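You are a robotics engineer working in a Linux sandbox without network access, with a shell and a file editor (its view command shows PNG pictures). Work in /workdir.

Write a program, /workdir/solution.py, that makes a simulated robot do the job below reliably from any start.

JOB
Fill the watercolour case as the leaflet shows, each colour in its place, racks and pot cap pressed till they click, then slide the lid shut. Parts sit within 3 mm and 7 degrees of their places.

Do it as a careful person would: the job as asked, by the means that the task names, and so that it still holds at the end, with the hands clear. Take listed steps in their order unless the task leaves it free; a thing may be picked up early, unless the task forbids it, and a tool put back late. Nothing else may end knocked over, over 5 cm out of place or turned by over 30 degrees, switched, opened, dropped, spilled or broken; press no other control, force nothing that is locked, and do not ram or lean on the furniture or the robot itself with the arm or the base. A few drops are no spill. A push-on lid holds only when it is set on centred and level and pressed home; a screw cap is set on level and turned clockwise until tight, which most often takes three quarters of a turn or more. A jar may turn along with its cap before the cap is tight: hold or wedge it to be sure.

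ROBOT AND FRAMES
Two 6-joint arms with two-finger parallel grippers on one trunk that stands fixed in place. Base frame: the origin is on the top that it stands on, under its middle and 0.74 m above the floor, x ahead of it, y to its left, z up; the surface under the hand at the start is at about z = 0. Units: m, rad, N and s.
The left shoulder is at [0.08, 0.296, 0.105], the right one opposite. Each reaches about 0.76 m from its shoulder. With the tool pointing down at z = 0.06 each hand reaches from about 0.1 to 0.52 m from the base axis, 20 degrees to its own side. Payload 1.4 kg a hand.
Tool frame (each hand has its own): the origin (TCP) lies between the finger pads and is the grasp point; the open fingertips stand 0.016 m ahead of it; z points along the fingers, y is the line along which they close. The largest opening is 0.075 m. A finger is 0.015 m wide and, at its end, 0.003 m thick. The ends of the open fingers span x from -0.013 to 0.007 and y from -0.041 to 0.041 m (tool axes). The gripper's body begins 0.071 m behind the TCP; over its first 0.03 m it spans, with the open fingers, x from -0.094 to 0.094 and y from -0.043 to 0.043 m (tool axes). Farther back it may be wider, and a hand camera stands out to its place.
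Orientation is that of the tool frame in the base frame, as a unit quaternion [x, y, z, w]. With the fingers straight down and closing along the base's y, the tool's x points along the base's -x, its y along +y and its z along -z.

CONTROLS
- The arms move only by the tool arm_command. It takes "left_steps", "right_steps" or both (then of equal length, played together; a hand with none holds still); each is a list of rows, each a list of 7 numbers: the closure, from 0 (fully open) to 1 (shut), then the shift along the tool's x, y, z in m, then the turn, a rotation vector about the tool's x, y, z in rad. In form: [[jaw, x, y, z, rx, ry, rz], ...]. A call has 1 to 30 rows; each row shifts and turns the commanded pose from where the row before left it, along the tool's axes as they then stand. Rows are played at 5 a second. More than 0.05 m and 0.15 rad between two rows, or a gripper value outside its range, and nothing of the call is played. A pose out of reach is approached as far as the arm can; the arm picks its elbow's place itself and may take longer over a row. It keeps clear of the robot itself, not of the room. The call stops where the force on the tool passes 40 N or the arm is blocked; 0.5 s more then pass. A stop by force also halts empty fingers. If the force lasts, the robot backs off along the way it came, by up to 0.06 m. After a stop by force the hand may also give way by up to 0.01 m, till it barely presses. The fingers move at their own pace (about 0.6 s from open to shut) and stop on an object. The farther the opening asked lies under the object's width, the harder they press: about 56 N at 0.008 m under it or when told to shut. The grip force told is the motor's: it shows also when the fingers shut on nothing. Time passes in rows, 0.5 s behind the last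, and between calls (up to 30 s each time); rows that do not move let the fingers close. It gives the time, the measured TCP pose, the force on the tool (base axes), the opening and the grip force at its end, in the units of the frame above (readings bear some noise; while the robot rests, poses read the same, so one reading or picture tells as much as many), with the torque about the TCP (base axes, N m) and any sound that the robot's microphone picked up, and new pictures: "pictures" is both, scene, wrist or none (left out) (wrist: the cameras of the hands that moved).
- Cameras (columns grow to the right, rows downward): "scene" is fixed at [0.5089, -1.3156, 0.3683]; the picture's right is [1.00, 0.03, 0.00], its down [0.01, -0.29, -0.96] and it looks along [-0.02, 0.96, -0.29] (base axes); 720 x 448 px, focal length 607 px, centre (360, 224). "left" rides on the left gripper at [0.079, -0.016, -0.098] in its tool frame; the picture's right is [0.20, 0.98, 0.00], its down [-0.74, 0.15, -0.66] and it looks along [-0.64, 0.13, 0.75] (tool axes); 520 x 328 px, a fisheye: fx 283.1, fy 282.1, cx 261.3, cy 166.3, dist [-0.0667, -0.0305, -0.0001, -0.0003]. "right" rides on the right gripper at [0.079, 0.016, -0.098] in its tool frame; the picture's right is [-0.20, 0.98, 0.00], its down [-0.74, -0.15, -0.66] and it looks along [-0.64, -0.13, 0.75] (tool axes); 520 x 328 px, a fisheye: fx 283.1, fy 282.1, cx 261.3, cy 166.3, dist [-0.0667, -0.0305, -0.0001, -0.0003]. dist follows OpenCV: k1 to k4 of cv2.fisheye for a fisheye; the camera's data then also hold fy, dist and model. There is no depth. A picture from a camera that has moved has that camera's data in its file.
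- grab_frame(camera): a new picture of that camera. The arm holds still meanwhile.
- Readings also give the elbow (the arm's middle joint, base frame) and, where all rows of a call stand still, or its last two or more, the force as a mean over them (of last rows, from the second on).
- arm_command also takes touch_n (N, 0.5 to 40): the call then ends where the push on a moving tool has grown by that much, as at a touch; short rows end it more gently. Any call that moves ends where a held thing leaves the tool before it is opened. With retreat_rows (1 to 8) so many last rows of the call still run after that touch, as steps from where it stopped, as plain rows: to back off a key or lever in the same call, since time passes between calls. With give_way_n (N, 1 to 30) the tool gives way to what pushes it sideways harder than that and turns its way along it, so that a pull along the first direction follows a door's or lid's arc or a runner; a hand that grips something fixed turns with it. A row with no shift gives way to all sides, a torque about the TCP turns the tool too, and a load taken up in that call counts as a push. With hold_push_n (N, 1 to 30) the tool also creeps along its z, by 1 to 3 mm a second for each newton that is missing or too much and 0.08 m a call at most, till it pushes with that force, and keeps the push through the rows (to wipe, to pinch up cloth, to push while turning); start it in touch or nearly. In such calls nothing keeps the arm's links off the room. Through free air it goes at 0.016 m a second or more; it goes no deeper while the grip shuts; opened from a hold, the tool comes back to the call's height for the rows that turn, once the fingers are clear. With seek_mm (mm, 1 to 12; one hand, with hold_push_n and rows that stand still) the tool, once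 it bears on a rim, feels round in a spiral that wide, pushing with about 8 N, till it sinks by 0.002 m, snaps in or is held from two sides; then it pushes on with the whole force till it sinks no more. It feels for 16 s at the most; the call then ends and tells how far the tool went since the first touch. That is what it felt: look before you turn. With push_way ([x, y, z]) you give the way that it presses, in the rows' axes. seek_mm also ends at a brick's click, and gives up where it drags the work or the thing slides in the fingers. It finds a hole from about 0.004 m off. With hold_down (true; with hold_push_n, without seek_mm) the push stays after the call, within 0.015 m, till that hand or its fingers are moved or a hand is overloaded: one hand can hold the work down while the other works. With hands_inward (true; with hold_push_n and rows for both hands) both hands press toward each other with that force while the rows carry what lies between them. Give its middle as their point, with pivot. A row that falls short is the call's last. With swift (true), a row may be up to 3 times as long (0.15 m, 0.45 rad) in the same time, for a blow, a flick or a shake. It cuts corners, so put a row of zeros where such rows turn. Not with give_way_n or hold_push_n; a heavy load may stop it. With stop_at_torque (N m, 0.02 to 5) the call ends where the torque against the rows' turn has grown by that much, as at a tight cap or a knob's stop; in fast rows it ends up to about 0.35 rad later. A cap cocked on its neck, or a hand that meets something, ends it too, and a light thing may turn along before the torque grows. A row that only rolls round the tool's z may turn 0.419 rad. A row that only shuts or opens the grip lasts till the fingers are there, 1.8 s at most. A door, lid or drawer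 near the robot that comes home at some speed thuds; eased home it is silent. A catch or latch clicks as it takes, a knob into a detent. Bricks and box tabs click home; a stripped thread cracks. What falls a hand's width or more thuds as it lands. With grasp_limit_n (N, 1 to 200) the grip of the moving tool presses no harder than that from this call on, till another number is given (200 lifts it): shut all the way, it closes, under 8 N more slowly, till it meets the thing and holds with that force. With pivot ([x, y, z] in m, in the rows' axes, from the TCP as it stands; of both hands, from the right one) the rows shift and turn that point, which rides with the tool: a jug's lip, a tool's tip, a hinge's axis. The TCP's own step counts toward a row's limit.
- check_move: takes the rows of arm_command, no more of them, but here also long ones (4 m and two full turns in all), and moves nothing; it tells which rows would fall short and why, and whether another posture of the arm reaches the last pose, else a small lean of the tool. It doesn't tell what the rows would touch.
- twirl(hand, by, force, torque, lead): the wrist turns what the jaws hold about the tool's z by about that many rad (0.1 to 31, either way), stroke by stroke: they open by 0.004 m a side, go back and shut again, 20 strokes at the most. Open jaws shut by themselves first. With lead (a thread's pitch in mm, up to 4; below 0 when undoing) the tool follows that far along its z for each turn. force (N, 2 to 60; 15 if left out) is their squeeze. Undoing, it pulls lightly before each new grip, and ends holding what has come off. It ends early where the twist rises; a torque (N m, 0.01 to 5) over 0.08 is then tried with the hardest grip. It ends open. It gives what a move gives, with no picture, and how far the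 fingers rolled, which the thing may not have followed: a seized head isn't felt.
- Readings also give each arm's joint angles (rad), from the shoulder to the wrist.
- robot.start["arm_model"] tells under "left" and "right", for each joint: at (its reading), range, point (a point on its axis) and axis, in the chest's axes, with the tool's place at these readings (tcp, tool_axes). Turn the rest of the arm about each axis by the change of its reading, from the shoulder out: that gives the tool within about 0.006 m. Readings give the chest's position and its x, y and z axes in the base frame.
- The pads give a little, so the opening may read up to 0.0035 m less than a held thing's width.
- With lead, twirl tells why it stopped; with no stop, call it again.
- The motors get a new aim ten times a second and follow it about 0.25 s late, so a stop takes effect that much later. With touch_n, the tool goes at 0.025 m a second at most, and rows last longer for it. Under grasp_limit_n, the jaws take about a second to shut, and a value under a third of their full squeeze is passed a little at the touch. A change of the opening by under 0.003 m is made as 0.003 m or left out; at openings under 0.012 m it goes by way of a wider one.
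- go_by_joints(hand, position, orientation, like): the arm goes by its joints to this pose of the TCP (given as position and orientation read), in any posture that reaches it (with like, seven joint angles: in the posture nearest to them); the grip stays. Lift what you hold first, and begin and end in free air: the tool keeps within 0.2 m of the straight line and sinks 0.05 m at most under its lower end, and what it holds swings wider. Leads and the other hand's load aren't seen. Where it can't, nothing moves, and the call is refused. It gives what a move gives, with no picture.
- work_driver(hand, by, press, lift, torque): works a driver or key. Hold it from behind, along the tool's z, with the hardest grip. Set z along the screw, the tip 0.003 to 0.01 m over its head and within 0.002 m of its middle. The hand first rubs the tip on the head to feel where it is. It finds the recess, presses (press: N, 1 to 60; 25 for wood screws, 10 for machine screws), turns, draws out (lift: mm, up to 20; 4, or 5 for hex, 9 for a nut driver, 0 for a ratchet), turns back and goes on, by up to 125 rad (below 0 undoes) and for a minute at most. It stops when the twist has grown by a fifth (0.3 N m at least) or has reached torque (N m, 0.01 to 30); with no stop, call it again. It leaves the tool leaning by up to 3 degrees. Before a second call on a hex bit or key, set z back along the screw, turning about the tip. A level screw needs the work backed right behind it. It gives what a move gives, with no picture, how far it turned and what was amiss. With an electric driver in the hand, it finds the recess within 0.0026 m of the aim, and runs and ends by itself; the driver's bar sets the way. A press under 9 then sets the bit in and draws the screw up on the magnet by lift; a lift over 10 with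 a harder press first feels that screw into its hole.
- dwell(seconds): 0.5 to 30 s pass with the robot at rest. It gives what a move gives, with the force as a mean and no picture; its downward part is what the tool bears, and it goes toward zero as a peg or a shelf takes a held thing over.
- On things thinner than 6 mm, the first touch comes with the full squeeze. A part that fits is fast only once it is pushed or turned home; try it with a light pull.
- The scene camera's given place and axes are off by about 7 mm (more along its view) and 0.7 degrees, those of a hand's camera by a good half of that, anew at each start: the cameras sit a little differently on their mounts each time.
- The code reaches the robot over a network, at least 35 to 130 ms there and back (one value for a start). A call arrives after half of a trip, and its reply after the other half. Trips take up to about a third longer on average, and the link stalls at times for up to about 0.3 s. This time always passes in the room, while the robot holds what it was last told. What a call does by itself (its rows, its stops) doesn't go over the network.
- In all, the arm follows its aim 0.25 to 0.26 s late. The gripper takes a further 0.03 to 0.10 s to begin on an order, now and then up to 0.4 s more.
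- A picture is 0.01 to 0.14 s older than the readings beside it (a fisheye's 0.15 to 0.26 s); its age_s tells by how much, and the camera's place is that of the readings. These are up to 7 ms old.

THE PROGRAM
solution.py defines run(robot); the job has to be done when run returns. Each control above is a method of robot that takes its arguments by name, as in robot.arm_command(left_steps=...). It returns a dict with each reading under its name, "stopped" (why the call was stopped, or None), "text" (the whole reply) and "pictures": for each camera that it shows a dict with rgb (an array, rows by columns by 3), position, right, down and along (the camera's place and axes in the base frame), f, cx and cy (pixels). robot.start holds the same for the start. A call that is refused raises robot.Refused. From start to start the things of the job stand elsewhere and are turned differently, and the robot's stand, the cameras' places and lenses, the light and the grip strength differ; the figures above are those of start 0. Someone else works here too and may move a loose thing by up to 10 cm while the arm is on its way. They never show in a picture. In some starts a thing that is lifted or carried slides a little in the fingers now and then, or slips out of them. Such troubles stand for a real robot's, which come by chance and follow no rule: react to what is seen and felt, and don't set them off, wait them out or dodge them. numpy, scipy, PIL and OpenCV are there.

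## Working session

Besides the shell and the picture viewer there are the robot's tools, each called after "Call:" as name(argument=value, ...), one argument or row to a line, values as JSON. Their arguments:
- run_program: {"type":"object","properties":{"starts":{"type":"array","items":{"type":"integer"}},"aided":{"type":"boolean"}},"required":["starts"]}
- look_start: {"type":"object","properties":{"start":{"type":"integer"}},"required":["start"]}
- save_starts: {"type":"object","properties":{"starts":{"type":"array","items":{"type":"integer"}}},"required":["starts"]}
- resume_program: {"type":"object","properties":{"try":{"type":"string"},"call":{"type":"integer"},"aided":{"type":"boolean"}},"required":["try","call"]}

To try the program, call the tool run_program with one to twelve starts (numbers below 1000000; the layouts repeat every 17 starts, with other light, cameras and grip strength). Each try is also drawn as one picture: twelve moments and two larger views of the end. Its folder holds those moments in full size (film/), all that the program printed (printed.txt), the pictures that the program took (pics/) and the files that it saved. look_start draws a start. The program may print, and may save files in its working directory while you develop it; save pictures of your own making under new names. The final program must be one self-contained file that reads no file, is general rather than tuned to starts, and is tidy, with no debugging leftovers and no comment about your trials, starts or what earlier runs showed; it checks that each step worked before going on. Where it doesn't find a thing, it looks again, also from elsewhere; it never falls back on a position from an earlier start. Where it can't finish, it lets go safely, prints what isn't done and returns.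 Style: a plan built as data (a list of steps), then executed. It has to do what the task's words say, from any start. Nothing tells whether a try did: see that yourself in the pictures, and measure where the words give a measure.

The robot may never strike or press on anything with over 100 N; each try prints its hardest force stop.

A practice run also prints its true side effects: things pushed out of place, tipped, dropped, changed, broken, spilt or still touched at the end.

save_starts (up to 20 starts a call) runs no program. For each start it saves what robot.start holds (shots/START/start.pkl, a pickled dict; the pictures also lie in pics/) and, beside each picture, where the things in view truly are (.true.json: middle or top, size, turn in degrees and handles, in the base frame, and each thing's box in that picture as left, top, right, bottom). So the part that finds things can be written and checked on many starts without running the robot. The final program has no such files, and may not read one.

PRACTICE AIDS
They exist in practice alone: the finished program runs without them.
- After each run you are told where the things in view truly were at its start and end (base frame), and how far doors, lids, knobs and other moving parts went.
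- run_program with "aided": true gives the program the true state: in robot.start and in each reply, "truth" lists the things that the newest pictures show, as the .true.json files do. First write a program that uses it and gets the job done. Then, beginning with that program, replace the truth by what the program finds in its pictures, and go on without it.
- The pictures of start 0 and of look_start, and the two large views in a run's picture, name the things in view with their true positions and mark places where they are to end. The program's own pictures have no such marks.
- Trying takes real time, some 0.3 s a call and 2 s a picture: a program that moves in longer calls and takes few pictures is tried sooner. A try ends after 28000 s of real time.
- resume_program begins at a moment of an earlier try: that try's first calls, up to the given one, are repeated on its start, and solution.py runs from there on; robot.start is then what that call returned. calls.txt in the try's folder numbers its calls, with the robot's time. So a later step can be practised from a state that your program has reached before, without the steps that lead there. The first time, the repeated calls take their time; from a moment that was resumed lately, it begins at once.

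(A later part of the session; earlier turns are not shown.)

```bash
cd /workdir && cat > t110.py <<'E'
# t110.py RUN name [from to]: where the things of a name truly were, whenever that changed
import pickle,sys,glob,numpy as np
L=pickle.load(open(glob.glob('runs/%s*/log.pkl'%sys.argv[1])[0],'rb'))['log'];a,b=map(int,sys.argv[3:5]) if len(sys.argv)>3 else (0,9999);known=[]
for c,n,k,r in L:
    for t in r.get('truth') or []:
        if sys.argv[2] in t['name']:
            p=np.array(t['centre'])*1000
            if all(np.abs(p-q).max()>2.5 or abs(t['tilt']-tl)>5 for q,tl in known):
                known.append((p,t['tilt']))
                if a<=c<=b: print(c,t['name'][:12],p.round().tolist(),t['yaw'],'t',t['tilt'],end=' | ')
print()
E
python3 t110.py 062_start56 cap; python3 t110.py 062_start56 "rinsing pot" | cut -c1-600; python3 t110.py 062_start56 lid | cut -c1-500;  grep -n "search" runs/062_start56/notes.txt | sed 's/np.float64//g' | cut -c1-200 | tail -14; cat > t111.py <<'E'
from dl import *
for ck in sys.argv[2:]:
    w=loadck(sys.argv[1],ck);print(ck,' '.join('%s(%.0f %.0f %.0f t%.0f s%.2f)'%(p.colour or p.kind.name,*p.middle/MM,tilt_of(p.T)/DEG,p.score) for p in w.room.parts if p.seat is None),'case (%.0f %.0f y%.0f)'%(*w.room.case.T[:2,3]/MM,yaw_of(w.room.case.T)/DEG))
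E
python3 t111.py 062_start56 s1 s16 t4 s17 s18
```

```text
1 rinsing pot [538.0, -623.0, 16.0] 24.0 t 14 | 640 rinsing pot [549.0, -643.0, 16.0] 4.0 t 12 | 641 rinsing pot [560.0, -661.0, 15.0] -19.0 t 11 | 680 rinsing pot [530.0, -643.0, 12.0] 59.0 t 0 | 784 rinsing pot [534.0, -644.0, 18.0] 63.0 t 22 | 785 rinsing pot [529.0, -641.0, 20.0] 58.0 t 36 | 786 rinsing pot [524.0, -640.0, 21.0] 45.0 t 46 | 788 rinsing pot [520.0, -638.0, 22.0] 40.0 t 55 | 790 rinsing pot [521.0, -638.0, 21.0] 35.0 t 44 | 791 rinsing pot [507.0, -625.0, 73.0] 35.0 t 41 | 793 rinsing pot [392.0, -354.0, 70.0] -11.0 t 11 | 795 rinsing pot [387.0, -352.0, 18.0] -11.0 t 1 | 79
1 sliding lid [698.0, -462.0, 25.0] -45.0 t 0 | 640 sliding lid [704.0, -473.0, 25.0] -40.0 t 0 | 641 sliding lid [710.0, -483.0, 25.0] -34.0 t 0 | 649 sliding lid [711.0, -475.0, 25.0] -29.0 t 0 | 650 sliding lid [708.0, -455.0, 25.0] -16.0 t 1 | 651 sliding lid [707.0, -452.0, 27.0] -14.0 t 1 | 652 sliding lid [705.0, -458.0, 42.0] -16.0 t 14 | 657 sliding lid [700.0, -464.0, 38.0] -15.0 t 14 | 658 sliding lid [702.0, -461.0, 25.0] -15.0 t 0 | 680 sliding lid [589.0, -354.0, 25.0] -17.0 t 0 | 
504:897 search 5 views; found [] 17
528:949 search 19 views; found [('lid', (0.92)), ('brush', (0.72))] 17
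553:999 search 18 views; found [('lid', (0.93)), ('brush', (0.7))] 17
577:1053 search 21 views; found [('lid', (0.93)), ('brush', (0.67))] 17
592:1076 search 5 views; found [] 17
616:1130 search 20 views; found [('lid', (0.94)), ('brush', (0.67))] 17
630:1153 search 5 views; found [] 17
654:1208 search 21 views; found [('lid', (0.93)), ('brush', (0.67))] 17
679:1263 search 20 views; found [('lid', (0.92)), ('brush', (0.73))] 17
703:1321 search 22 views; found [('lid', (0.93)), ('brush', (0.76))] 17
717:1347 search 6 views; found [] 17
741:1401 search 20 views; found [('lid', (0.93)), ('brush', (0.76))] 17
757:1424 search 5 views; found [] 17
781:1477 search 20 views; found [('lid', (0.93)), ('brush', (0.75))] 17
s1 lid(704 -447 14 t1 s0.90) rack(161 20 12 t1 s0.92) rack(299 70 12 t1 s0.89) brush(626 -526 18 t1 s0.78) cap(432 -703 6 t1 s0.71) well(509 -491 14 t0 s0.90) well(670 -629 14 t1 s0.84) pot(547 -612 12 t14 s0.68) teal(97 -174 9 t24 s0.86) purple(147 -220 10 t24 s0.82) blue(281 -45 13 t0 s0.82) green(167 -59 13 t0 s0.81) red(202 -160 13 t1 s0.80) brown(148 -330 7 t0 s0.76) black(394 -42 13 t1 s0.74) yellow(142 -100 13 t0 s0.73) orange(325 -122 13 t0 s0.72) pink(129 -24 13 t0 s0.60) case (367 -360 y25)
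s16 lid(704 -446 14 t1 s0.91) brush(626 -525 18 t0 s0.80) cap(431 -702 6 t1 s0.74) well(669 -629 14 t0 s0.87) pot(546 -613 13 t14 s0.68) case (365 -361 y24)
t4 lid(704 -446 14 t1 s0.91) brush(626 -525 18 t0 s0.80) cap(431 -702 6 t1 s0.74) well(669 -629 14 t0 s0.87) pot(546 -613 13 t14 s0.68) case (445 -676 y130)
s17 cap(431 -702 6 t1 s0.74) pot(568 -650 12 t0 s0.66) lid(591 -341 12 t1 s0.92) brush(535 -452 18 t0 s0.65) case (444 -675 y130)
s18 lid(591 -341 12 t1 s0.92) brush(535 -452 18 t0 s0.65) case (445 -676 y130)
```

View /workdir/runs/062_start56/film.png

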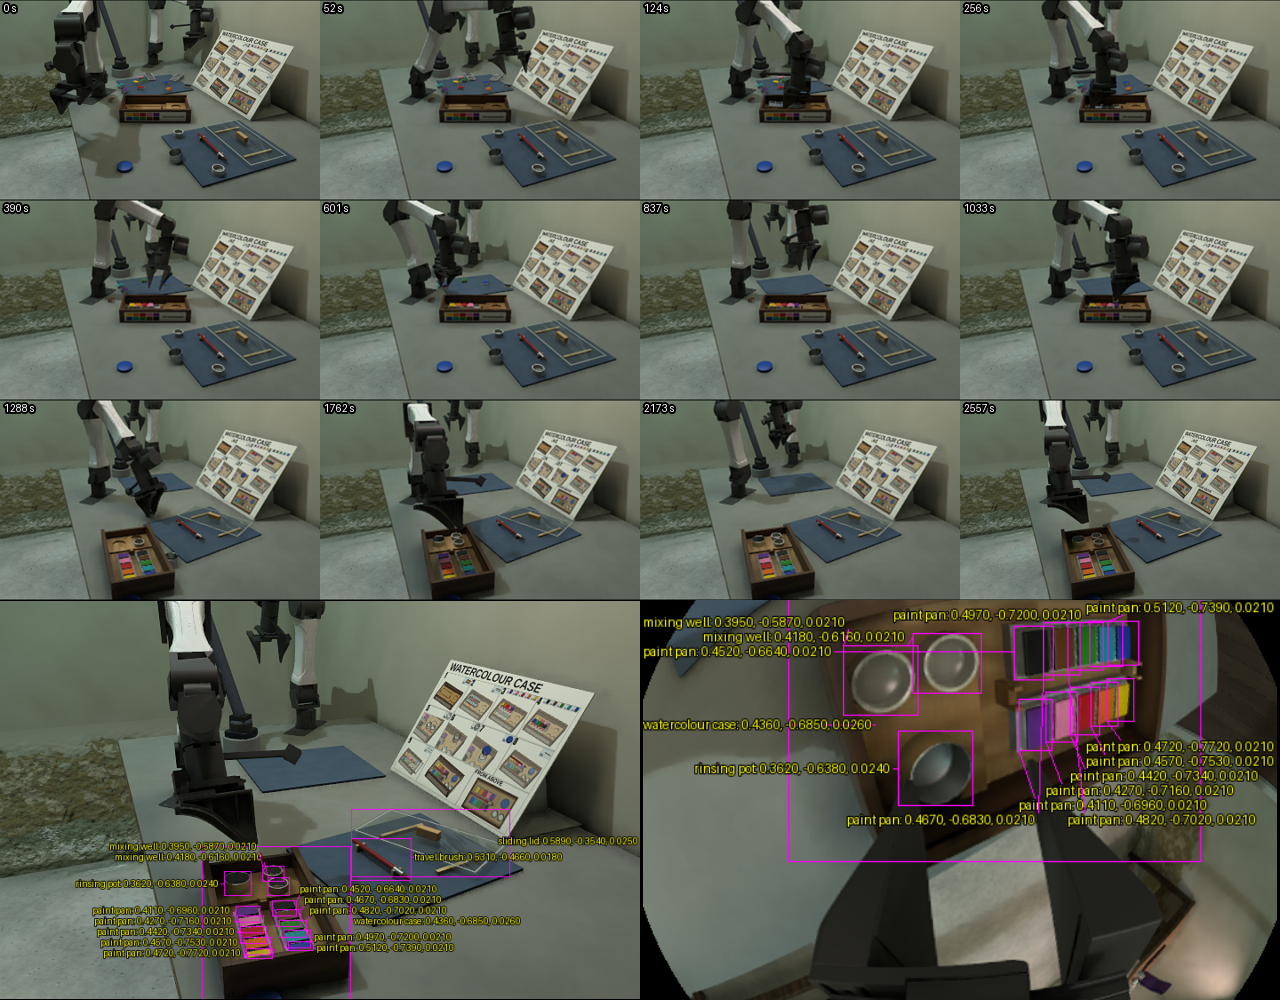

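```bash
cd /workdir && W=200 ./nn.sh 062_start56 620 660 | sed 's/np.float64//g'; python3 t110.py 062_start56 case 600 700; python3 - <<'E'
import pickle
L=pickle.load(open('/workdir/runs/062_start56/log.pkl','rb'))['log']
print({t['name'] for c,n,k,r in L for t in r.get('truth') or []}, max(len(r.get('truth') or []) for c,n,k,r in L))
E
```

```text
620 case 0.79 n 392 [-0.5 0.0 -0.0 | -0.2 -0.1 0.2]
620 case 0.82 n 356 [-0.7 -0.7 0.3 | -0.2 0.0 -0.1]
620 SITS well [0.95, 0.95] [ 0.7 -0.2 -0.8] T(-0.4 -1.5 0.1 y89 t0)
620 STEP outer well s16 668s
620 case goal 5.1 [-100.7 -113.0 0.0 | -0.0 -0.0 -179.6]
620 == slide case right 41
623 case 0.82 n 388 [0.7 1.1 0.4 | -0.5 -0.3 0.1]
624 miss [ 1.  -0.6 -0.1]
625 gap 9.9 53.5 [ 0.7 -0.4 -0. ]
628 slid [-8.7 26.2 3.2 | 5.2 0.5 6.7] [ 0.5 -0.5 -1.3]
632 case 0.82 n 399 [-2.5 -1.2 -2.6 | -0.5 1.1 0.8]
632 case goal 3.4 [-115.3 -537.0 0.0 | 0.0 0.0 84.9]
632 == slide case right 71
636 case 0.67 n 399 [-0.1 0.8 -1.2 | 0.2 0.6 -0.1]
637 miss [ 1.2 -1.3 -0.8]
638 gap 9.9 52.8 [ 1.5 -0.7 -0.4]
641 slid [3.5 -10.7 3.5 | -2.4 -1.6 -1.7] [-6.8  7.  -1.6]
645 case 0.71 n 369 [-0.7 0.9 3.3 | -0.8 0.3 -0.1]
645 == slide board right 14
649 miss [ -4.5   1.8 -10.8]
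651 settle [-8.7 -0.2 -7.3] [-1000.0 18000.0 4000.0 | 171.9 630.3 -229.2] [-1200.0 2200.0 1200.0 | 85.9 85.9 -57.3]
652 settle [-5.9 -0.7 -3.5] [0.0 18000.0 0.0 | 458.4 630.3 229.2] [-700.0 2500.0 1000.0 | 143.2 103.1 68.8]
653 settle [-6.4  0.3 -2.5] [3000.0 12000.0 -4000.0 | 630.3 171.9 229.2] [1300.0 2600.0 100.0 | 149.0 97.4 68.8]
653 miss [-6.4  0.3 -2.5]
655 settle [-8.2 -0.1 -7.1] [3000.0 16000.0 5000.0 | 114.6 -0.0 -0.0] [1200.0 2100.0 1600.0 | 51.6 34.4 51.6]
656 settle [-5.  -0.2 -3.1] [3000.0 15000.0 5000.0 | 114.6 -57.3 -114.6] [1700.0 2300.0 2000.0 | 74.5 45.8 -51.6]
657 gap 0.0 40.4 [-5.7  4.9 -1.9]
657 TROUBLE outer well the board was not gripped t4 766s
626 watercolour  [381.0, -288.0, 26.0] -36.0 t 0 | 627 watercolour  [439.0, -225.0, 27.0] -103.0 t 1 | 628 watercolour  [443.0, -221.0, 27.0] -110.0 t 1 | 639 watercolour  [363.0, -364.0, 27.0] -179.0 t 1 | 640 watercolour  [327.0, -515.0, 26.0] 136.0 t 0 | 641 watercolour  [436.0, -685.0, 26.0] 129.0 t 0 | 
{'travel brush', 'paint pan', 'sliding lid', 'watercolour case', 'rinsing pot', 'mixing well'} 16
```

```bash
cd /workdir && W=170 ./nn.sh 062_start67 488 740 | grep -v "^[0-9]* case 0\|settle" | sed 's/np.float64//g' | head -120
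```

```text
488 miss [ -3.1  -4.9 -13.2]
492 miss [ -3.2  -4.5 -13.3]
496 miss [ -3.5  -4.4 -13. ]
500 miss [ -3.4  -4.2 -13. ]
504 TROUBLE outer well the hand did not get to the case t0 552s
505   >> stopped in row 1 (right hand): the force on the tool passed its limit at 40 N (the readings are from after the stop); the 
505 TROUBLE outer well the right arm was held up: stopped in row 1 (right hand): the force on the tool passed its limit at 40 N (the readings are from after the stop); th
558 search 19 views; found [('lid', (0.91)), ('brush', (0.54)), ('cap', (0.71)), ('well', (0.63)), ('pot', (0.64))] 18
558 STEP outer well None
558 case goal 0.0 [-156.1 -519.1 0.0 | 0.0 0.0 87.5]
558 == slide case right 41
563 miss [ 0.9  0.4 -1.2]
564 gap 10.0 55.5 [ 1.   0.9 -0.8]
568 slid [2.7 -10.8 1.0 | -1.7 -1.3 -2.3] [-8.   8.5 -3.3]
572 TROUBLE outer well the case is not where it was t2 650s
597 search 6 views; found [('cap', (0.67)), ('pot', (0.53))] 18
597 STEP outer well None
597 case goal 6.4 [-169.8 -478.3 0.0 | 0.0 0.0 77.5]
597 == slide case right 4
601 miss [ 0.4 -1.4 -1. ]
602 gap 10.0 56.8 [ 0.5 -1.5 -0.8]
603 slid [1.3 4.4 0.2 | 0.5 0.3 1.8] [ 2.3 -8.6  1.2]
607 case goal 0.0 [-149.2 -517.9 0.0 | 0.0 0.0 86.8]
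607 == slide case right 7
611 miss [ 0.7  1.2 -1.9]
612 gap 10.0 56.4 [ 0.7  1.1 -1.8]
613 slid [3.4 -11.0 1.2 | -2.9 -0.9 0.4] [-6.   9.1 -2.3]
617 == slide board right 15
621 miss [-1.3  1.3 -2.9]
622 gap 17.7 56.1 [-1.1  1.2 -2.7]
624 slid [-4.6 2.1 -1.7 | 0.7 0.7 -1.2] [ 6.3 -2.6  1.2]
642 search 7 views; found [('lid', (0.91)), ('brush', (0.73)), ('pot', (0.65))] 18
642 BOARD [-142.7 77.3 0.0 | 0.0 0.0 -1.7]
642 == outer well right False cost 4.6 r 0.74 tilt 56>0 w 2 c 3.0
645 spot well None ['0.83'] [-1.0 2.6 0.5 | -0.3 -0.2 0.0] tilt 0
647 feel: seen 0.5 felt [6. 6.] [-3.5  2.   0.8] step 14 depth 8
648 spot well None ['0.60'] [-1.4 1.5 0.0 | 0.5 0.3 -0.1] tilt 0
654 creep 0.0 3.1 [-0.6 -3.1  0.2] gap 24.8 T(-155.3 -238.3 9.0 y-68 t0) T(65.3 -30.6 21.0 y-58 t0)
655 creep 0.0 1.8 [ 0.1 -1.8  0.6] gap 24.8 T(-155.3 -238.3 9.0 y-68 t0) T(65.3 -30.6 21.0 y-58 t0)
656 creep 0.0 -0.3 [-0.2  0.3  0.1] gap 24.8 T(-155.3 -238.3 9.0 y-68 t0) T(65.3 -30.6 21.0 y-58 t0)
657 creep -3.0 -4.0 [-0.7  4.  -1.5] gap 13.8 T(-153.8 -239.6 10.0 y-65 t8) T(65.3 -30.6 21.0 y-58 t0)
658 creep 1.1 0.5 [-1.3 -0.5 -0.5] gap 13.5 T(-151.0 -239.5 14.0 y-64 t23) T(65.3 -30.6 21.0 y-58 t0)
659 creep 5.6 3.6 [-1.5 -3.6  0. ] gap 10.5 T(-145.4 -237.7 16.0 y-65 t45) T(65.3 -30.6 21.0 y-58 t0)
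660 creep 5.6 5.7 [-1.6 -5.7 -0. ] gap 10.5 T(-144.0 -237.7 17.0 y-65 t48) T(65.3 -30.6 21.0 y-58 t0)
661 pinch gap 3.0 T(-140.5 -236.8 17.0 y-61 t59) T(65.3 -30.6 21.0 y-58 t0)
662 == put away tilt 0 lean 0
666 held ['0.72', '0.73', '0.73'] 69 [0.5 -1.2 0.5 | -1.1 2.1 0.0] gap 3.0
668 put [0.0 -1.1 1.1 | -0.2 -0.1 -0.2]
672 spot well None ['0.85'] [0.6 -0.1 -1.2 | 0.0 -0.1 0.0] tilt 0
672 == outer well right True cost 0.0 r 0.33 tilt 8>8 w 32 c 0.0
675 spot well None ['0.86'] [0.8 -0.6 -1.3 | -0.0 -0.1 -0.0] tilt 0
677 feel: seen -2.5 felt [0.9 0.9] [ 1.7  0.5 12.7] step 14 depth 8
678 spot well None ['0.67'] [0.3 0.2 -0.2 | 0.0 -0.1 0.0] tilt 0
678 miss [-0.3  0.2  9. ]
680 gap 30.5 16.3 [ 0.2  0.  -0.9]
684 held ['0.62', '0.62', '0.61'] 68 [-1.1 -0.1 0.2 | 0.7 -0.4 -0.1] gap 30.5
684 sweeps [0.4 5.9]
685 down [-2.3 0.6 0.8 | 0.0 0.3 -0.2] T(0.3 -2.8 6.1 y14 t0)
687 open T(0.1 0.0 3.1 y13 t14)
693 SITS well [0.48, 0.83] [-0.9 -0.8  4.1] T(0.1 0.0 3.1 y12 t13)
696 SITS well [0.48, 0.83, 0.52] [-1.2 -0.7  5. ] T(0.1 0.0 3.1 y12 t13)
699 SITS well [0.49, 0.83, 0.53, 0.52] [-1.3 -1.1  3. ] T(0.1 0.0 3.1 y12 t13)
699 TROUBLE outer well the outer well is not to be seen in its seat t3 812s
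724 search 6 views; found [('brush', (0.7)), ('well', (0.84)), ('pot', (0.63))] 18
724 STEP outer well None
724 == outer well right True cost 1.3 r 0.44 tilt 13>8 w 32 c 0.0
727 spot well None ['0.74', '0.26', '0.60'] [0.3 2.6 1.1 | -1.5 -1.2 -1.7] tilt 12
729 feel: seen -3.1 felt [2.5 2.5] [ 0.5 -3.9 12. ] step 14 depth 8
730 spot well None ['0.23'] [1.9 -1.6 -0.3 | 1.2 4.3 3.2] tilt 10
730 miss [ 4.3 -2.   3.5]
732 gap 2.5 22.2 [ 0.9 -9.  -2.9]
732 TROUBLE outer well the well was not gripped t4 851s
```

```bash
cd /workdir && python3 t110.py 062_start67 well 686 900 | cut -c1-1500; W=170 ./nn.sh 062_start67 733 900 | grep -v "^[0-9]* case 0\|settle\|miss" | sed 's/np.float64//g' | head -50; python3 vw.py 062_start67 684 690 727 730 -s 1.2 >/dev/null
```

```text
687 mixing well [376.0, -591.0, 24.0] 145.0 t 14 | 728 mixing well [375.0, -591.0, 21.0] 145.0 t 0 | 732 mixing well [378.0, -588.0, 24.0] 152.0 t 7 | 733 mixing well [378.0, -589.0, 21.0] 154.0 t 0 | 798 mixing well [376.0, -586.0, 77.0] 154.0 t 0 | 800 mixing well [371.0, -583.0, 74.0] 149.0 t 3 | 802 mixing well [378.0, -586.0, 36.0] 153.0 t 50 | 803 mixing well [378.0, -586.0, 29.0] 154.0 t 53 | 
789 search 21 views; found [('lid', (0.92)), ('brush', (0.68)), ('cap', (0.53)), ('well', (0.84)), ('pot', (0.65))] 18
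789 STEP outer well None
789 == outer well right True cost 2.3 r 0.44 tilt 11>15 w 32 c 0.0
792 spot well None ['0.58', '0.30'] [0.3 0.5 2.3 | -1.2 -1.0 0.3] tilt 2
794 feel: seen -6.0 felt [1.4 1.4] [ 1.6 -1.4 13.3] step 14 depth 8
796 spot well None ['0.42'] [0.7 -1.8 0.1 | -0.3 -0.1 0.3] tilt 2
797 gap 30.5 17.2 [ 2.5  1.9 -0.9]
801 held ['0.67', '0.69', '0.68'] 64 [0.3 -0.7 -0.0 | 0.7 -3.6 -0.2] gap 30.5
801 sweeps [-0.7  3.7]
802 down [-1.8 -1.1 8.5 | -0.8 -0.4 -0.1] T(2.2 -0.9 15.1 y22 t50)
804 open T(1.6 -1.6 8.1 y20 t53)
810 SITS well [0.28, 0.32] [-1.3  0.8 -4.9] T(2.1 0.5 8.1 y26 t51)
813 SITS well [0.28, 0.32, 0.23] [-1.8  0.9 -4.4] T(2.1 0.5 8.1 y26 t51)
816 SITS well [0.28, 0.32, 0.22, 0.28] [-1.5  1.1 -3.8] T(2.1 0.5 8.1 y26 t51)
816 TROUBLE outer well the outer well is not to be seen in its seat t5 951s
841 search 6 views; found [('brush', (0.58)), ('cap', (0.56)), ('well', (0.49))] 17
841 STEP outer well None
841 == outer well right True cost 0.6 r 0.41 tilt 7>15 w 32 c 0.0
844 spot well None ['0.48', '0.26'] [-1.6 -5.3 -7.3 | 3.0 2.0 2.3] tilt 18
844 replan gap -2.7 [-1.6 -5.3 0.1 | 3.0 2.0 2.3]
844 == outer well right True cost 0.6 r 0.41 tilt 9>15 w 32 c 0.0
847 spot well None ['0.49', '0.33', '0.48'] [1.0 3.0 -2.1 | -0.1 2.4 1.3] tilt 17
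849 feel: seen -11.4 felt [2.1 2.1] [-1.7  0.3 13.7] step 14 depth 8
851 spot well None ['0.47'] [0.6 -2.1 -1.5 | 6.6 -2.3 -0.2] tilt 24
871 TROUBLE outer well the hand did not get to the well t6 1028s
896 search 6 views; found [('brush', (0.71)), ('cap', (0.54)), ('well', (0.58)), ('pot', (0.6))] 18
896 STEP outer well None
896 == outer well right True cost 0.4 r 0.44 tilt 11>15 w 32 c 0.0
899 spot well None ['0.25', '0.26'] [1.2 14.2 5.7 | -0.9 -1.0 -1.4] tilt 4
899 TROUBLE outer well the well is not where it was t7 1066s
```

View /workdir/pics/a.png

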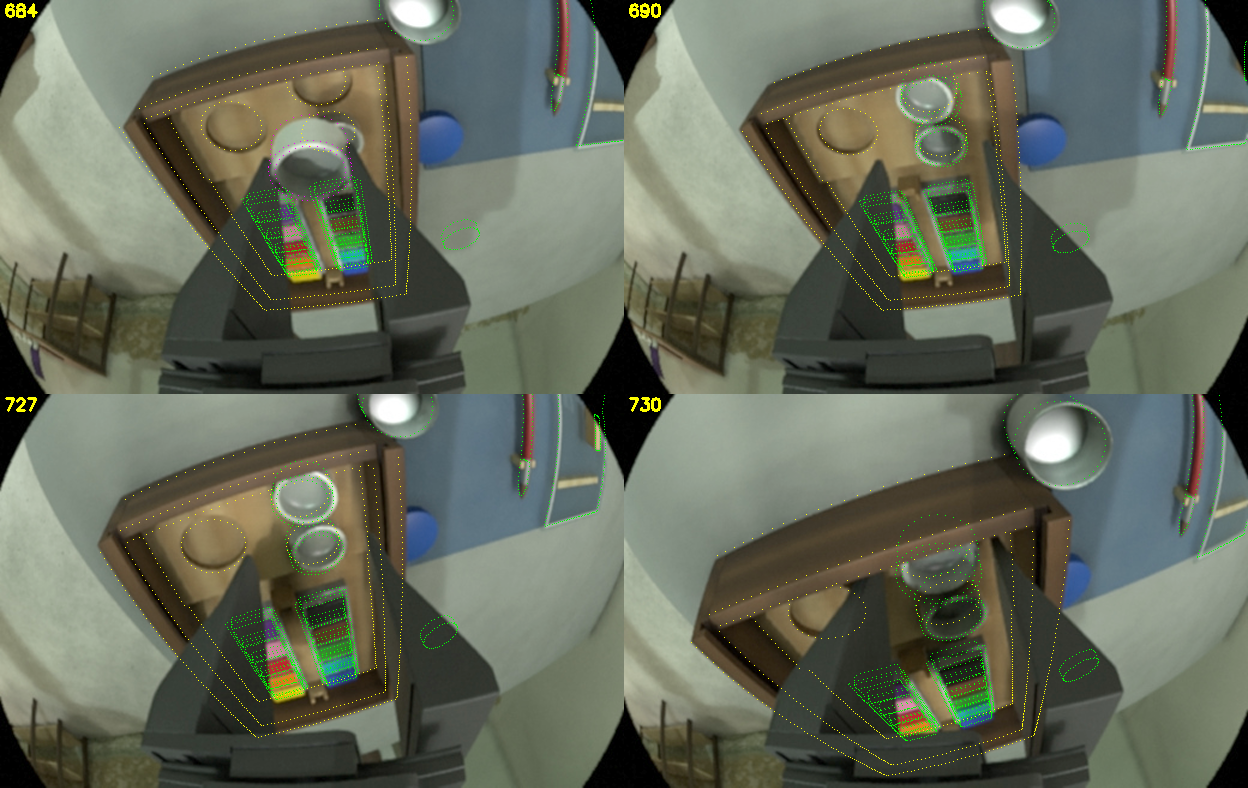

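```bash
cd /workdir && cat > tr.sh <<'E'
#!/bin/bash
# tr.sh RUN [lines]: the notes before each trouble
grep -v "relocate\|find_box\|EXC\|stops so far: [0-9]*\(, the hardest at 4[0-9] N\)\?$\|^[0-9]* case 0\|settle\|  colour" runs/$1/notes.txt | sed 's/np.float64//g; s/stops so far: [0-9]*\(, the hardest at 4[0-9] N\)\? | //; s/; the commanded pose is now the measured one//; s/approached as far as the arm can: //; s/ (the readings are from after the stop)//; s/the force on the tool passed its limit/FORCE/; s/the right arm was held up: //' | grep -B${2:-4} "TROUBLE.*$3" | grep -v "STEP" | cut -c1-${W:-140}
E
chmod +x tr.sh; for s in 51 52 63; do echo "=== $s"; ./tr.sh 062_start$s 4; done
```

```text
=== 51
155 spot pan yellow ['0.64'] [-1.3 -0.4 -0.1 | -0.1 -0.1 -0.3] tilt 0
155 miss [1.3 1.3 7.4]
157 gap 28.8 55.5 [ 0.7 -0.7 -0.7]
158   >> stopped in row 5 (right hand): the held thing left the tool
158 TROUBLE yellow pan stopped in row 5 (right hand): the held thing left the tool t0 199s
--
339 spot pan teal ['0.46'] [2.1 1.2 -0.1 | -0.0 -0.1 0.3] tilt 0
339 miss [ 0.4 -2.5  5.2]
343 gap 29.1 55.7 [-0.2  0.9 -0.1]
344   >> stopped in row 7 (right hand): the held thing left the tool
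344 TROUBLE teal pan stopped in row 7 (right hand): the held thing left the tool t1 370s
--
381 gap 18.9 55.8 [ 0.4 -1.1 -0.9]
386 held ['0.55', '0.56', '0.63'] 63 [-1.4 -0.8 1.9 | 2.4 10.4 2.5] gap 18.9
388 put [-1.0 2.8 -0.5 | 0.7 0.2 -0.2]
392 spot pan None ['0.37'] [16.0 10.5 -2.0 | -0.0 0.0 -10.3] tilt 90
392 TROUBLE teal pan the pan is not where it was t2 436s
--
700 miss [ 6.  -0.2  2.9]
703 gap 37.5 16.7 [1.8 0.6 0.7]
707 held ['0.28', '0.57', '0.97'] 10 [2.4 0.0 5.8 | -0.1 12.0 0.2] gap 37.2
709   >> stopped in row 9 (right hand): FORCE at 44 N
709 TROUBLE pot stopped in row 9 (right hand): FORCE at 44 N t3 808s
--
859 spot lid None ['0.89'] [-1.4 0.6 0.2 | 0.3 0.2 0.3] tilt 0
859 miss [ 0.5 -1.1  0.5]
860 gap 13.3 56.3 [ 0.5 -1.3  0.6]
861   >> stopped in row 7 (right hand): the held thing left the tool
861 TROUBLE lid stopped in row 7 (right hand): the held thing left the tool t4 1043s
=== 52
360 drawn [ 91.  -24.2  -0. ] [-2.4 2.1 2.0 | 0.7 0.4 0.0] [-4.8  0.9  4.3]
363 spot pan brown ['0.41'] [-2.2 3.1 -5.8 | -0.0 0.1 -13.6] tilt 0
363 == brown pan right True cost 0.6 r 0.15 tilt 0>0 w 30 c 0.0
366 spot pan brown ['0.25'] [2.4 3.1 -0.2 | -0.0 0.0 0.9] tilt 0
366 TROUBLE brown pan the pan is not where it was t0 412s
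--
396 feel: seen -2.1 felt [13.4 13.4] [-8.3  5.2 35. ] step 14 depth 8
398 spot pan brown ['0.77'] [-2.3 -0.3 -0.3 | 0.1 0.1 1.3] tilt 0
398 miss [  0.1   3.4 -12.3]
401   >> stopped in row 3 (right hand): FORCE at 45 N
401 TROUBLE brown pan stopped in row 3 (right hand): FORCE at 45 N t1 445s
456 search 20 views; found [('lid', (0.91)), ('brush', (0.75)), ('cap', (0.77)), ('well', (0.87)), ('well', (0.59)), ('pot', (0.72)), ('brow
456 == brown pan right False cost 0.5 r 0.15 tilt 23>23 w 20 c 0.0
460 spot pan brown ['0.40'] [0.5 3.6 0.0 | -0.0 0.0 -0.5] tilt 0
460 TROUBLE brown pan the pan is not where it was t2 537s
--
496 miss [ 2.2 -1.3 -3.5]
500 miss [ 2.1 -0.3 -3.7]
504 miss [ 2.7 -1.5 -2.8]
508 miss [ 1.8 -0.7 -3.1]
512 TROUBLE brown pan the hand did not get to the pan t3 577s
537 search 6 views; found [('brown', (0.57))] 18
537 TROUBLE brown pan the brown pan is out of reach t4 598s
=== 63
185 gap 29.1 50.2 [ 0.1  0.3 -1.6]
189 held ['0.36', '0.43', '0.51'] 74 [-6.7 -0.2 3.8 | 0.4 -24.5 0.4] gap 29.1
191 put [-0.6 -0.6 -0.5 | 0.3 0.2 -0.0]
195 spot pan None ['0.38'] [-1.5 -0.8 -0.6 | -0.1 -0.1 -0.8] tilt 90
195 TROUBLE orange pan the pan is not where it was t0 269s
--
236 spot pan red ['0.73'] [-0.7 1.1 0.6 | 0.2 0.0 0.1] tilt 1
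238 touch [-2.0 -1.3 3.8 | -0.4 0.5 -0.0] [ 2.   0.9 10.3]
239 drawn [ 72.2 -40.7  -0. ] [-2.7 -0.0 2.1 | -0.2 0.4 0.0] [-4.2  1.6  5.1]
242 spot pan red ['0.38'] [-9.6 -3.1 -4.7 | 0.0 0.0 4.0] tilt 0
242 TROUBLE red pan the pan is not where it was t1 311s
--
274 feel: seen -1.8 felt [13.6 13.6] [-2.6  3.3 32.3] step 12 depth 6
276 spot pan red ['0.77'] [1.3 -1.1 -0.7 | -0.2 -0.1 -0.2] tilt 1
276 miss [  3.8  -1.8 -13.6]
279   >> stopped in row 3 (right hand): FORCE at 43 N
279 TROUBLE red pan stopped in row 3 (right hand): FORCE at 43 N t2 344s
--
341 feel: seen -1.9 felt [16.5 16.5] [-1.6  3.3 34. ] step 13 depth 7
343 spot pan red ['0.75'] [0.5 -0.2 -0.9 | -0.4 -0.2 0.1] tilt 1
343 miss [  4.9  -3.  -13.3]
346   >> stopped in row 3 (right hand): FORCE at 46 N
346 TROUBLE red pan stopped in row 3 (right hand): FORCE at 46 N t3 427s
--
678 search 7 views; found [('lid', (0.92)), ('brush', (0.67))] 18
678 BOARD [-97.7 91.5 0.0 | 0.0 0.0 -1.5]
678 == pot right False cost 4.0 r 0.71 tilt 44>0 w 2 c 3.0
681 spot pot None ['0.21'] [1.4 7.2 -2.1 | -0.0 -0.1 0.0] tilt 0
681 TROUBLE pot the pot is not where it was t4 781s
```

```bash
cd /workdir && cat src/d_arm.py
```

```text
# ---------------------------------------------------------------- one arm

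FULL_GAP = 0.075
PAD = np.array([0.00075, 0, 0.0125])    # the point of the pads that takes a part, in the tool frame
PLAY = 0.001 * np.array([3.5, 1, 0.5, 2.5, 3.5, 2])      # a link trails its motor by this much
STIFFNESS = np.array([80, 80, 80, 10, 10, 10])           # of the motors, in N m per rad
OFFSETS, SAG, MOUNT = slice(0, 6), slice(6, 9), slice(9, 15)
ERROR_DOUBT = np.array([0.03] + [0.05] * 5 + [0.03] * 3 + [0.004] * 3 + [0.012] * 3)


def levers(q):
    """How far out the hand hangs from the shoulder, the elbow and the wrist, in the joints' places."""
    slope = q[..., 1] + q[..., 2] - np.pi / 2
    wrist = -0.13 * np.sin(slope + q[..., 3] - np.pi / 2)
    elbow = wrist + FOREARM[0] * np.cos(slope) + FOREARM[1] * np.sin(slope)
    return np.stack([elbow + UPPER_ARM * np.sin(q[..., 1]), elbow, wrist], -1)


class Arm:
    """An arm with what is known of its errors. Joint angles are the links' true ones unless named motor or aim."""

    def __init__(self, robot, name):
        self.robot, self.name, self.side = robot, name, 1 if name == "left" else -1
        points = robot.start["arm_model"][name]["point"]
        self.root = np.round(robot.start["chest position"], 2) * (1, 1, 0) + (*points[0][:2], robot.start["chest position"][2])
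        self.errors = np.zeros(len(ERROR_DOUBT))
        self.motor, self.way = None, np.zeros(6)
        self.clicks = 0                 # of parts that it heard click home, less those that it heard pop out
        self.read(robot.start)
        self.nominal_mount = inv(forward(self.root, self.motor)) @ View(robot.start["pictures"][name]).T
        self.aim, self.synced = self.motor.copy(), False
        self.rub, self.stops = np.ones(6), np.full(6, 2)    # each joint's friction over the usual, and from how many stops
        self.opening = self.gap
        self.held = self.hold = None    # the part in the fingers, and its pose in the tool frame
        self.grasp = None               # how it was taken
        self.gain = np.ones(3)          # the camera's white balance
        self.probe = View(robot.start["pictures"][name])    # to try out what a picture would show
        self.probe.T = self.mount
        self.probe.blocked |= self.probe.cover([np.vstack(finger_hulls(gap)[:4]) for gap in (0, FULL_GAP)] + finger_hulls(0)[4:], 4)
        self.probe.blocked[:12] = self.probe.blocked[-12:] = True

    def read(self, reply):
        j, s = reply[self.name + "_joint angles"], self.side
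        motor = np.array([-s * j[0], j[1], j[3], j[4], s * (j[5] - np.pi / 2), s * j[6]])
        position = forward(self.root, motor)[:3, 3]
        J = jacobian(self.root, motor, position)[:3]
        motor += J.T @ np.linalg.solve(J @ J.T + 0.02 * np.eye(3), reply[self.name + "_position"] - position)
        if self.motor is not None:
            self.way = np.clip(self.way + (motor - self.motor) / np.maximum(PLAY, 0.002), -1, 1)
        self.motor, self.reply = motor, reply
        self.gap = reply[self.name + "_finger_gap"]
        self.listen(reply)

    def listen(self, reply):
        heard = reply.get("heard") or ""
        self.clicks += heard.count("snap") - heard.count("pop")
        return reply

    def bend(self, q):
        """True minus motor angles, without the play."""
        bend = np.zeros(np.shape(q)) + self.errors[OFFSETS]
        bend[..., 1:4] += self.errors[SAG] * levers(q)
        return bend

    def joints(self, motor, way):
        return motor + self.bend(motor) - PLAY * way

    @property
    def q(self):
        return self.joints(self.motor, self.way)

    @property
    def tool(self):
        return forward(self.root, self.q)

    @property
    def mount(self):
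        return nudge(self.nominal_mount, self.errors[MOUNT])

    @property
    def load(self):
        """Balls round what is held, in the tool frame."""
        return None if self.held is None else placed(self.hold, self.held.kind.balls)

    @property
    def empty(self):
        """Whether the fingers have shut farther than what they took would let them."""
        return self.gap < max(self.grasp.width - 0.005, 0.001)

    def friction(self, q):
        """How far a moving motor trails its aim."""
        shoulder, _, wrist = np.abs(levers(q))
        return 0.001 * self.rub * (7, np.clip(66 * shoulder - 2, 8, 30), 18, 13 + 35 * wrist, 13, 14)

    def strain(self, q, point, force):
        """How far the motors must be aimed past their angles for a point of the tool to exert a force."""
        return jacobian(self.root, q, apply(forward(self.root, q), point))[:3].T @ force / STIFFNESS

    def give(self, way):
        """How far the pads give way to a newton along a way."""
        return self.strain(self.q, PAD, way) ** 2 @ STIFFNESS

    def droop(self, q):
        """How far the weight of the arm and of what it holds takes the motors past their aim."""
        load = 0 if self.held is None else self.strain(q, self.hold[:3, 3], self.held.kind.weight * UP)
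        return np.r_[0, levers(q) * (0.014, 0.005, 0.02), 0, 0] - load

    def lag(self):
        """How far the motors trail their aim, in units of their friction."""
        return (self.aim + self.droop(self.q) - self.motor) / self.friction(self.q)

    def slack(self, q):
        """How far the motors stay from their limits at these angles; -1 where there are none."""
        motor = q - self.bend(q)
        return np.nan_to_num(np.minimum(motor - JOINT_LOW, JOINT_HIGH - motor).min(-1), nan=-1)

    def self_gap(self, q, gap):
        """How clear of the robot itself the hand is for the controller, which goes by the motors' angles."""
        upper, _, tool = arm_balls(self.root, q - self.bend(q))
        hand = placed(tool, hand_balls(self.side, gap))
        foot = (box_distance(hand[..., :3] - self.root * (1, 1, 0), -FOOT, FOOT) - hand[..., 3]).min(-1)
        return np.min([foot, ball_gap(hand, upper[..., 2:, :]), ball_gap(hand, MAST_BALLS[:10])], 0)

    def balls(self):
        upper, fore, tool = arm_balls(self.root, self.q)
        return np.vstack([upper, fore, placed(tool, hand_balls(self.side, self.gap))])

    def outline(self, q):
        """Fewer and larger balls round the arm at some angles."""
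        upper, fore, tool = arm_balls(self.root, q)
        return np.vstack([upper, fore, placed(tool, HAND_OUTLINE)])

    def reach(self, tools):
        """The angles for poses of the tool, which are leant outward about the pads where they are too far away."""
        pads = apply(tools, PAD)
        axes = np.cross(unit((pads - self.root) * (1, 1, 0)), UP)
        q = inverse(self.root, pose(pads) @ rot(np.multiply.outer(np.arange(0, 0.25, 0.005), axes)) @ pose(-pads) @ tools)
        able = (q - self.bend(q))[..., 2] > JOINT_LOW[2] + 0.06
        if not able.any(0).all():
            raise Trouble(f"the {self.name} arm can't reach")
        return np.take_along_axis(q, able.argmax(0)[None, ..., None], 0)[0]

    def sync(self):
        """Tell the controller the motors' aim anew, since steps add up with small errors; failing that, where they stand."""
        for aim in np.clip([self.aim] * self.synced + [self.motor], JOINT_LOW + 0.01, JOINT_HIGH - 0.01):
            T = forward(self.root, aim)
            with suppress(self.robot.Refused):
                self.read(self.robot.go_by_joints(
                    hand=self.name, position=T[:3, 3].tolist(), orientation=Rotation.from_matrix(T[:3, :3]).as_quat().tolist(),
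                    like=list(self.reply[self.name + "_joint angles"])))
                self.aim, self.synced = aim, True
                return
        self.aim, self.synced = self.motor.copy(), False

    def play(self, aims, pace=0.04, still=0, **options):
        """Lead the motors' aim through a list of angles, by at most pace metres a row."""
        path = [self.aim]
        for aim in np.clip(np.reshape(aims, (-1, 6)), JOINT_LOW, JOINT_HIGH):
            poses = forward(self.root, np.linspace(path[-1], aim, 9))
            steps = between(poses[:-1], poses[1:])
            count = 8 * max(norm(steps[:, :3]).max() / pace, norm(steps[:, 3:]).max() / min(0.135, 5 * pace))
            path += list(np.linspace(path[-1], aim, int(count) + 2)[1:])
        path += path[-1:] * still
        for first in range(1, len(path), 30):
            aims = np.array([self.aim] + path[first:first + 30])
            poses = forward(self.root, aims)
            steps = inv(poses[:-1]) @ poses[1:]
            rows = np.c_[np.full(len(steps), np.clip(1 - self.opening / FULL_GAP, 0, 1)), steps[:, :3, 3], rotvec(steps)]
            reply = self.robot.arm_command(**{self.name + "_steps": rows.tolist()}, **options)
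            self.read(reply)
            self.aim, short = aims[-1], "out of reach" in reply["text"]
            if (reply["stopped"] or "leant on" in reply["text"] or np.abs(self.aim - self.motor).max() > 0.35
                    or short and norm(between(poses[-1], forward(self.root, self.motor))[:3]) > 0.03):
                self.aim, self.synced = self.motor.copy(), False
                raise Trouble(f"the {self.name} arm was held up: {reply['stopped'] or 'it fell short'}")
            if short:
                self.sync()

    def follow(self, path, pace=0.04, still=1, forces=(0 * UP,), point=PAD, **options):
        """Lead the links through a list of angles, aiming ahead by the friction, the play and the forces to bear on with."""
        aims, last, play, run = [], self.q, self.way, np.zeros(6)
        lead = np.clip(self.lag(), -0.7, 0.7)
        shares = np.linspace(0, len(forces) - 1, len(path) + 1)[1:]
        for q, force in zip(path, np.transpose([np.interp(shares, range(len(forces)), f) for f in np.transpose(forces)])):
            step = np.where(np.abs(q - last) > 0.002, q - last, 0)
            last, run = last + step, np.where(run * step < 0, 0, run) + step
            lead, play = (np.where(step, np.sign(step), old) for old in (lead, play))
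            aims.append(q - self.bend(q - self.bend(q)) + PLAY * play + self.friction(q) * lead - self.droop(q)
                        + self.strain(q, point, force))
        self.play(aims, pace, still, **options)
        if still and not np.any(forces) and self.tool[2, 3] > 0.07:
            self.stops = self.stops + (np.abs(run) > 0.035)
            self.rub = self.rub * (1 + (np.abs(run) > 0.035) * np.clip(lead * self.lag() - 1, -0.7, 0.7) / self.stops)

    def glide(self, *targets, pace=0.012, **options):
        """Lead the tool along straight lines through poses."""
        poses = [self.tool]
        for T in targets:
            start, step = poses[-1], between(poses[-1], T)
            shares = np.linspace(0, 1, 2 + int(max(norm(step[:3]), 0.15 * norm(step[3:])) / max(0.9 * pace, 0.005)))
            poses += [nudge(start, share * step) for share in shares[1:]]
        self.follow(self.reach(np.array(poses[1:])), pace, **options)

    def miss(self, T):
        """Where the pads are, from where they would be at a pose and in its axes."""
        return apply(inv(T) @ self.tool, PAD) - PAD

    def settle(self, T, allowed):
        """Make up, joint by joint, for what the friction has left of the way to a pose; False if the pads stay too far off."""
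        for _ in range(3):
            if np.all(np.abs(self.miss(T)) < allowed):
                return True
            step = self.reach(T[None])[0] - self.q
            way = np.sign(step) * (np.abs(step) > 0.0015)
            stuck = np.maximum(0.7 - way * self.lag(), 0) * self.friction(self.q) + (1 - way * self.way) * PLAY
            self.play([self.aim + step + way * stuck], 0.012, still=2)
            note("settle", self.miss(T) / MM, np.round(step * 1000), np.round(self.lag(), 1))
        return np.all(np.abs(self.miss(T)) < allowed)

    def push(self, force, point=PAD, **options):
        """Aim the motors so that a point of the tool bears on what it touches with a force."""
        strain = self.strain(self.q, point, force)
        self.play([self.motor - self.droop(self.q) + strain + np.clip(strain, -self.friction(self.q), self.friction(self.q))], **options)

    def grip(self, opening, **options):
        self.opening = opening
        self.play([], still=2, **options)

    def look(self, bodies):
        """A picture, in which the balls bodies stand in the way."""
        view = View(self.listen(self.robot.grab_frame(camera=self.name))["pictures"][self.name])
        view.arm, view.motor, view.way, view.gap, view.bodies = self, self.motor, self.way, self.gap, bodies
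        self.locate(view)
        self.mask(view)
        return view

    def locate(self, view):
        view.tool = forward(self.root, self.joints(view.motor, view.way))
        view.T = view.tool @ self.mount

    def mask(self, view):
        view.balance(self.gain)
        fingers = view.cover([apply(view.tool, hull) for hull in finger_hulls(view.gap)], 3)
        view.blocked = view.off_lens | fingers | view.cover_balls(view.bodies)
```

```bash
cd /workdir && grep -n "FOOT" src/a_geometry.py; sed -n '/def hand_balls/,/^def [a-z_]*(.*):$/p' src/a_geometry.py | head -30; W=170 ./nn.sh 062_start52 352 364 | grep -v "case 0"; W=170 ./nn.sh 062_start52 388 398 | grep -v "case 0"; W=170 ./nn.sh 062_start63 266 276 | grep -v "case 0"; python3 t110.py 062_start52 pan 355 560;  python3 t110.py 062_start63 pan 230 420; cat > t112.py <<'E'
# t112.py run:call ... whole views with overlays
from vw import *
import os
ims=[];sc=float(os.environ.get('S',1))
for a in sys.argv[1:]:
    r,c=a.split(':');V,_=views_of(r);c=min(V,key=lambda k:abs(k-int(c)));v=V[c];im=canvas(v,sc,.8)
    if not os.environ.get('N'):
        for k,T,col in v.e['parts']:
            if k!=v.e['held'] or norm(T[:3,3]-(v.tool@v.e['hold'])[:3,3])>.2: overlay(im,v,KN[k].wire,T,sc)
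        if v.e['held']: overlay(im,v,KN[v.e['held']].wire,v.tool@v.e['hold'],sc,(255,0,255))
    if os.environ.get('Z'): im=crop(im,v,apply(v.tool,(0,0,float(os.environ.get('A',.03)))),int(os.environ['Z']),sc).copy()
    cv2.putText(im,r[-2:]+':%d'%c,(4,16),0,.55,(0,255,255),2);ims.append(im)
sheet(ims,int(os.environ.get('C',2)))
E
python3 t112.py 062_start52:394 062_start52:398 062_start63:272 062_start63:276
```

```text
234:FOOT = MM * np.array([39, 103, 59])     # the box round an arm's foot that the controller keeps the hand out of
def hand_balls(side, gap):
    camera = CAMERA_BALL + (0, -0.018 * side, 0, 0)
    return np.vstack([(FINGER_BALLS + (0, gap / 2, 0, 0)) * (1, s, 1, 1) for s in (1, -1)]
                     + [BODY_BALLS, camera])


def arm_balls(root, q):
353 SITS pan [0.8, 0.79] [ 0.4 -0.3  1.5] T(-0.1 0.0 0.0 y0 t0)
353 STEP brown pan s13 400s
353 == drag brown gain 2.8 [-0. -0. 14.] [ 92.7 -24.8   0. ] tilt 25
357 spot pan brown ['0.67'] [-4.5 -0.6 0.1 | 0.0 0.2 -1.1] tilt 0
357   colour brown brown 2.3 [11.4  9.9  9.2]
359 touch [-0.9 1.6 2.6 | 0.3 0.1 0.1] [ 2.  -0.1 10.9]
360 drawn [ 91.  -24.2  -0. ] [-2.4 2.1 2.0 | 0.7 0.4 0.0] [-4.8  0.9  4.3]
363 spot pan brown ['0.41'] [-2.2 3.1 -5.8 | -0.0 0.1 -13.6] tilt 0
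363   colour brown brown 2.5 [11.5  9.9  9.3]
363 == brown pan right True cost 0.6 r 0.15 tilt 0>0 w 30 c 0.0
391 search 6 views; found [('brown', np.float64(0.68))] 18
391 STEP brown pan None
391 == brown pan right False cost 0.0 r 0.15 tilt 0>0 w 20 c 0.0
394 spot pan brown ['0.77'] [0.0 1.2 -2.0 | 0.1 0.0 -0.4] tilt 0
394   colour brown brown 0.3 [9.9 8.  6.8]
396 feel: seen -2.1 felt [13.4 13.4] [-8.3  5.2 35. ] step 14 depth 8
398 spot pan brown ['0.77'] [-2.3 -0.3 -0.3 | 0.1 0.1 1.3] tilt 0
398 miss [  0.1   3.4 -12.3]
269 search 7 views; found [('black', np.float64(0.78)), ('purple', np.float64(0.76)), ('red', np.float64(0.74))] 18
269 STEP red pan None
269 == red pan right True cost 0.0 r 0.14 tilt 1>0 w 30 c 0.0
272 spot pan red ['0.74'] [0.7 -0.8 -1.6 | 0.0 -0.0 0.2] tilt 1
272   colour red red 0.8 [15.3  7.6  8. ]
274 feel: seen -1.8 felt [13.6 13.6] [-2.6  3.3 32.3] step 12 depth 6
276 spot pan red ['0.77'] [1.3 -1.1 -0.7 | -0.2 -0.1 -0.2] tilt 1
276 miss [  3.8  -1.8 -13.6]
360 paint pan [200.0, -382.0, 7.0] -36.0 t 0 | 
239 paint pan [200.0, -305.0, 7.0] -52.0 t 0 | 384 paint pan [200.0, -309.0, 7.0] -66.0 t 0 | 385 paint pan [199.0, -309.0, 63.0] -66.0 t 0 | 387 paint pan [336.0, -449.0, 76.0] 129.0 t 1 | 389 paint pan [335.0, -451.0, 37.0] 129.0 t 14 | 390 paint pan [336.0, -451.0, 28.0] 129.0 t 13 | 391 paint pan [345.0, -451.0, 30.0] 129.0 t 14 | 392 paint pan [357.0, -469.0, 24.0] -49.0 t 20 | 392 paint pan [341.0, -448.0, 27.0] 130.0 t 1 | 394 paint pan [340.0, -448.0, 82.0] 130.0 t 1 | 396 paint pan [341.0, -445.0, 36.0] 131.0 t 13 | 397 paint pan [341.0, -445.0, 28.0] 131.0 t 13 | 398 paint pan [341.0, -455.0, 30.0] 132.0 t 13 | 399 paint pan [358.0, -469.0, 26.0] -42.0 t 39 | 399 paint pan [341.0, -451.0, 22.0] 130.0 t 1 | 416 paint pan [253.0, -65.0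, 68.0] -24.0 t 0 | 418 paint pan [327.0, -434.0, 75.0] -48.0 t 1 | 420 paint pan [327.0, -428.0, 34.0] -47.0 t 15 | 
```

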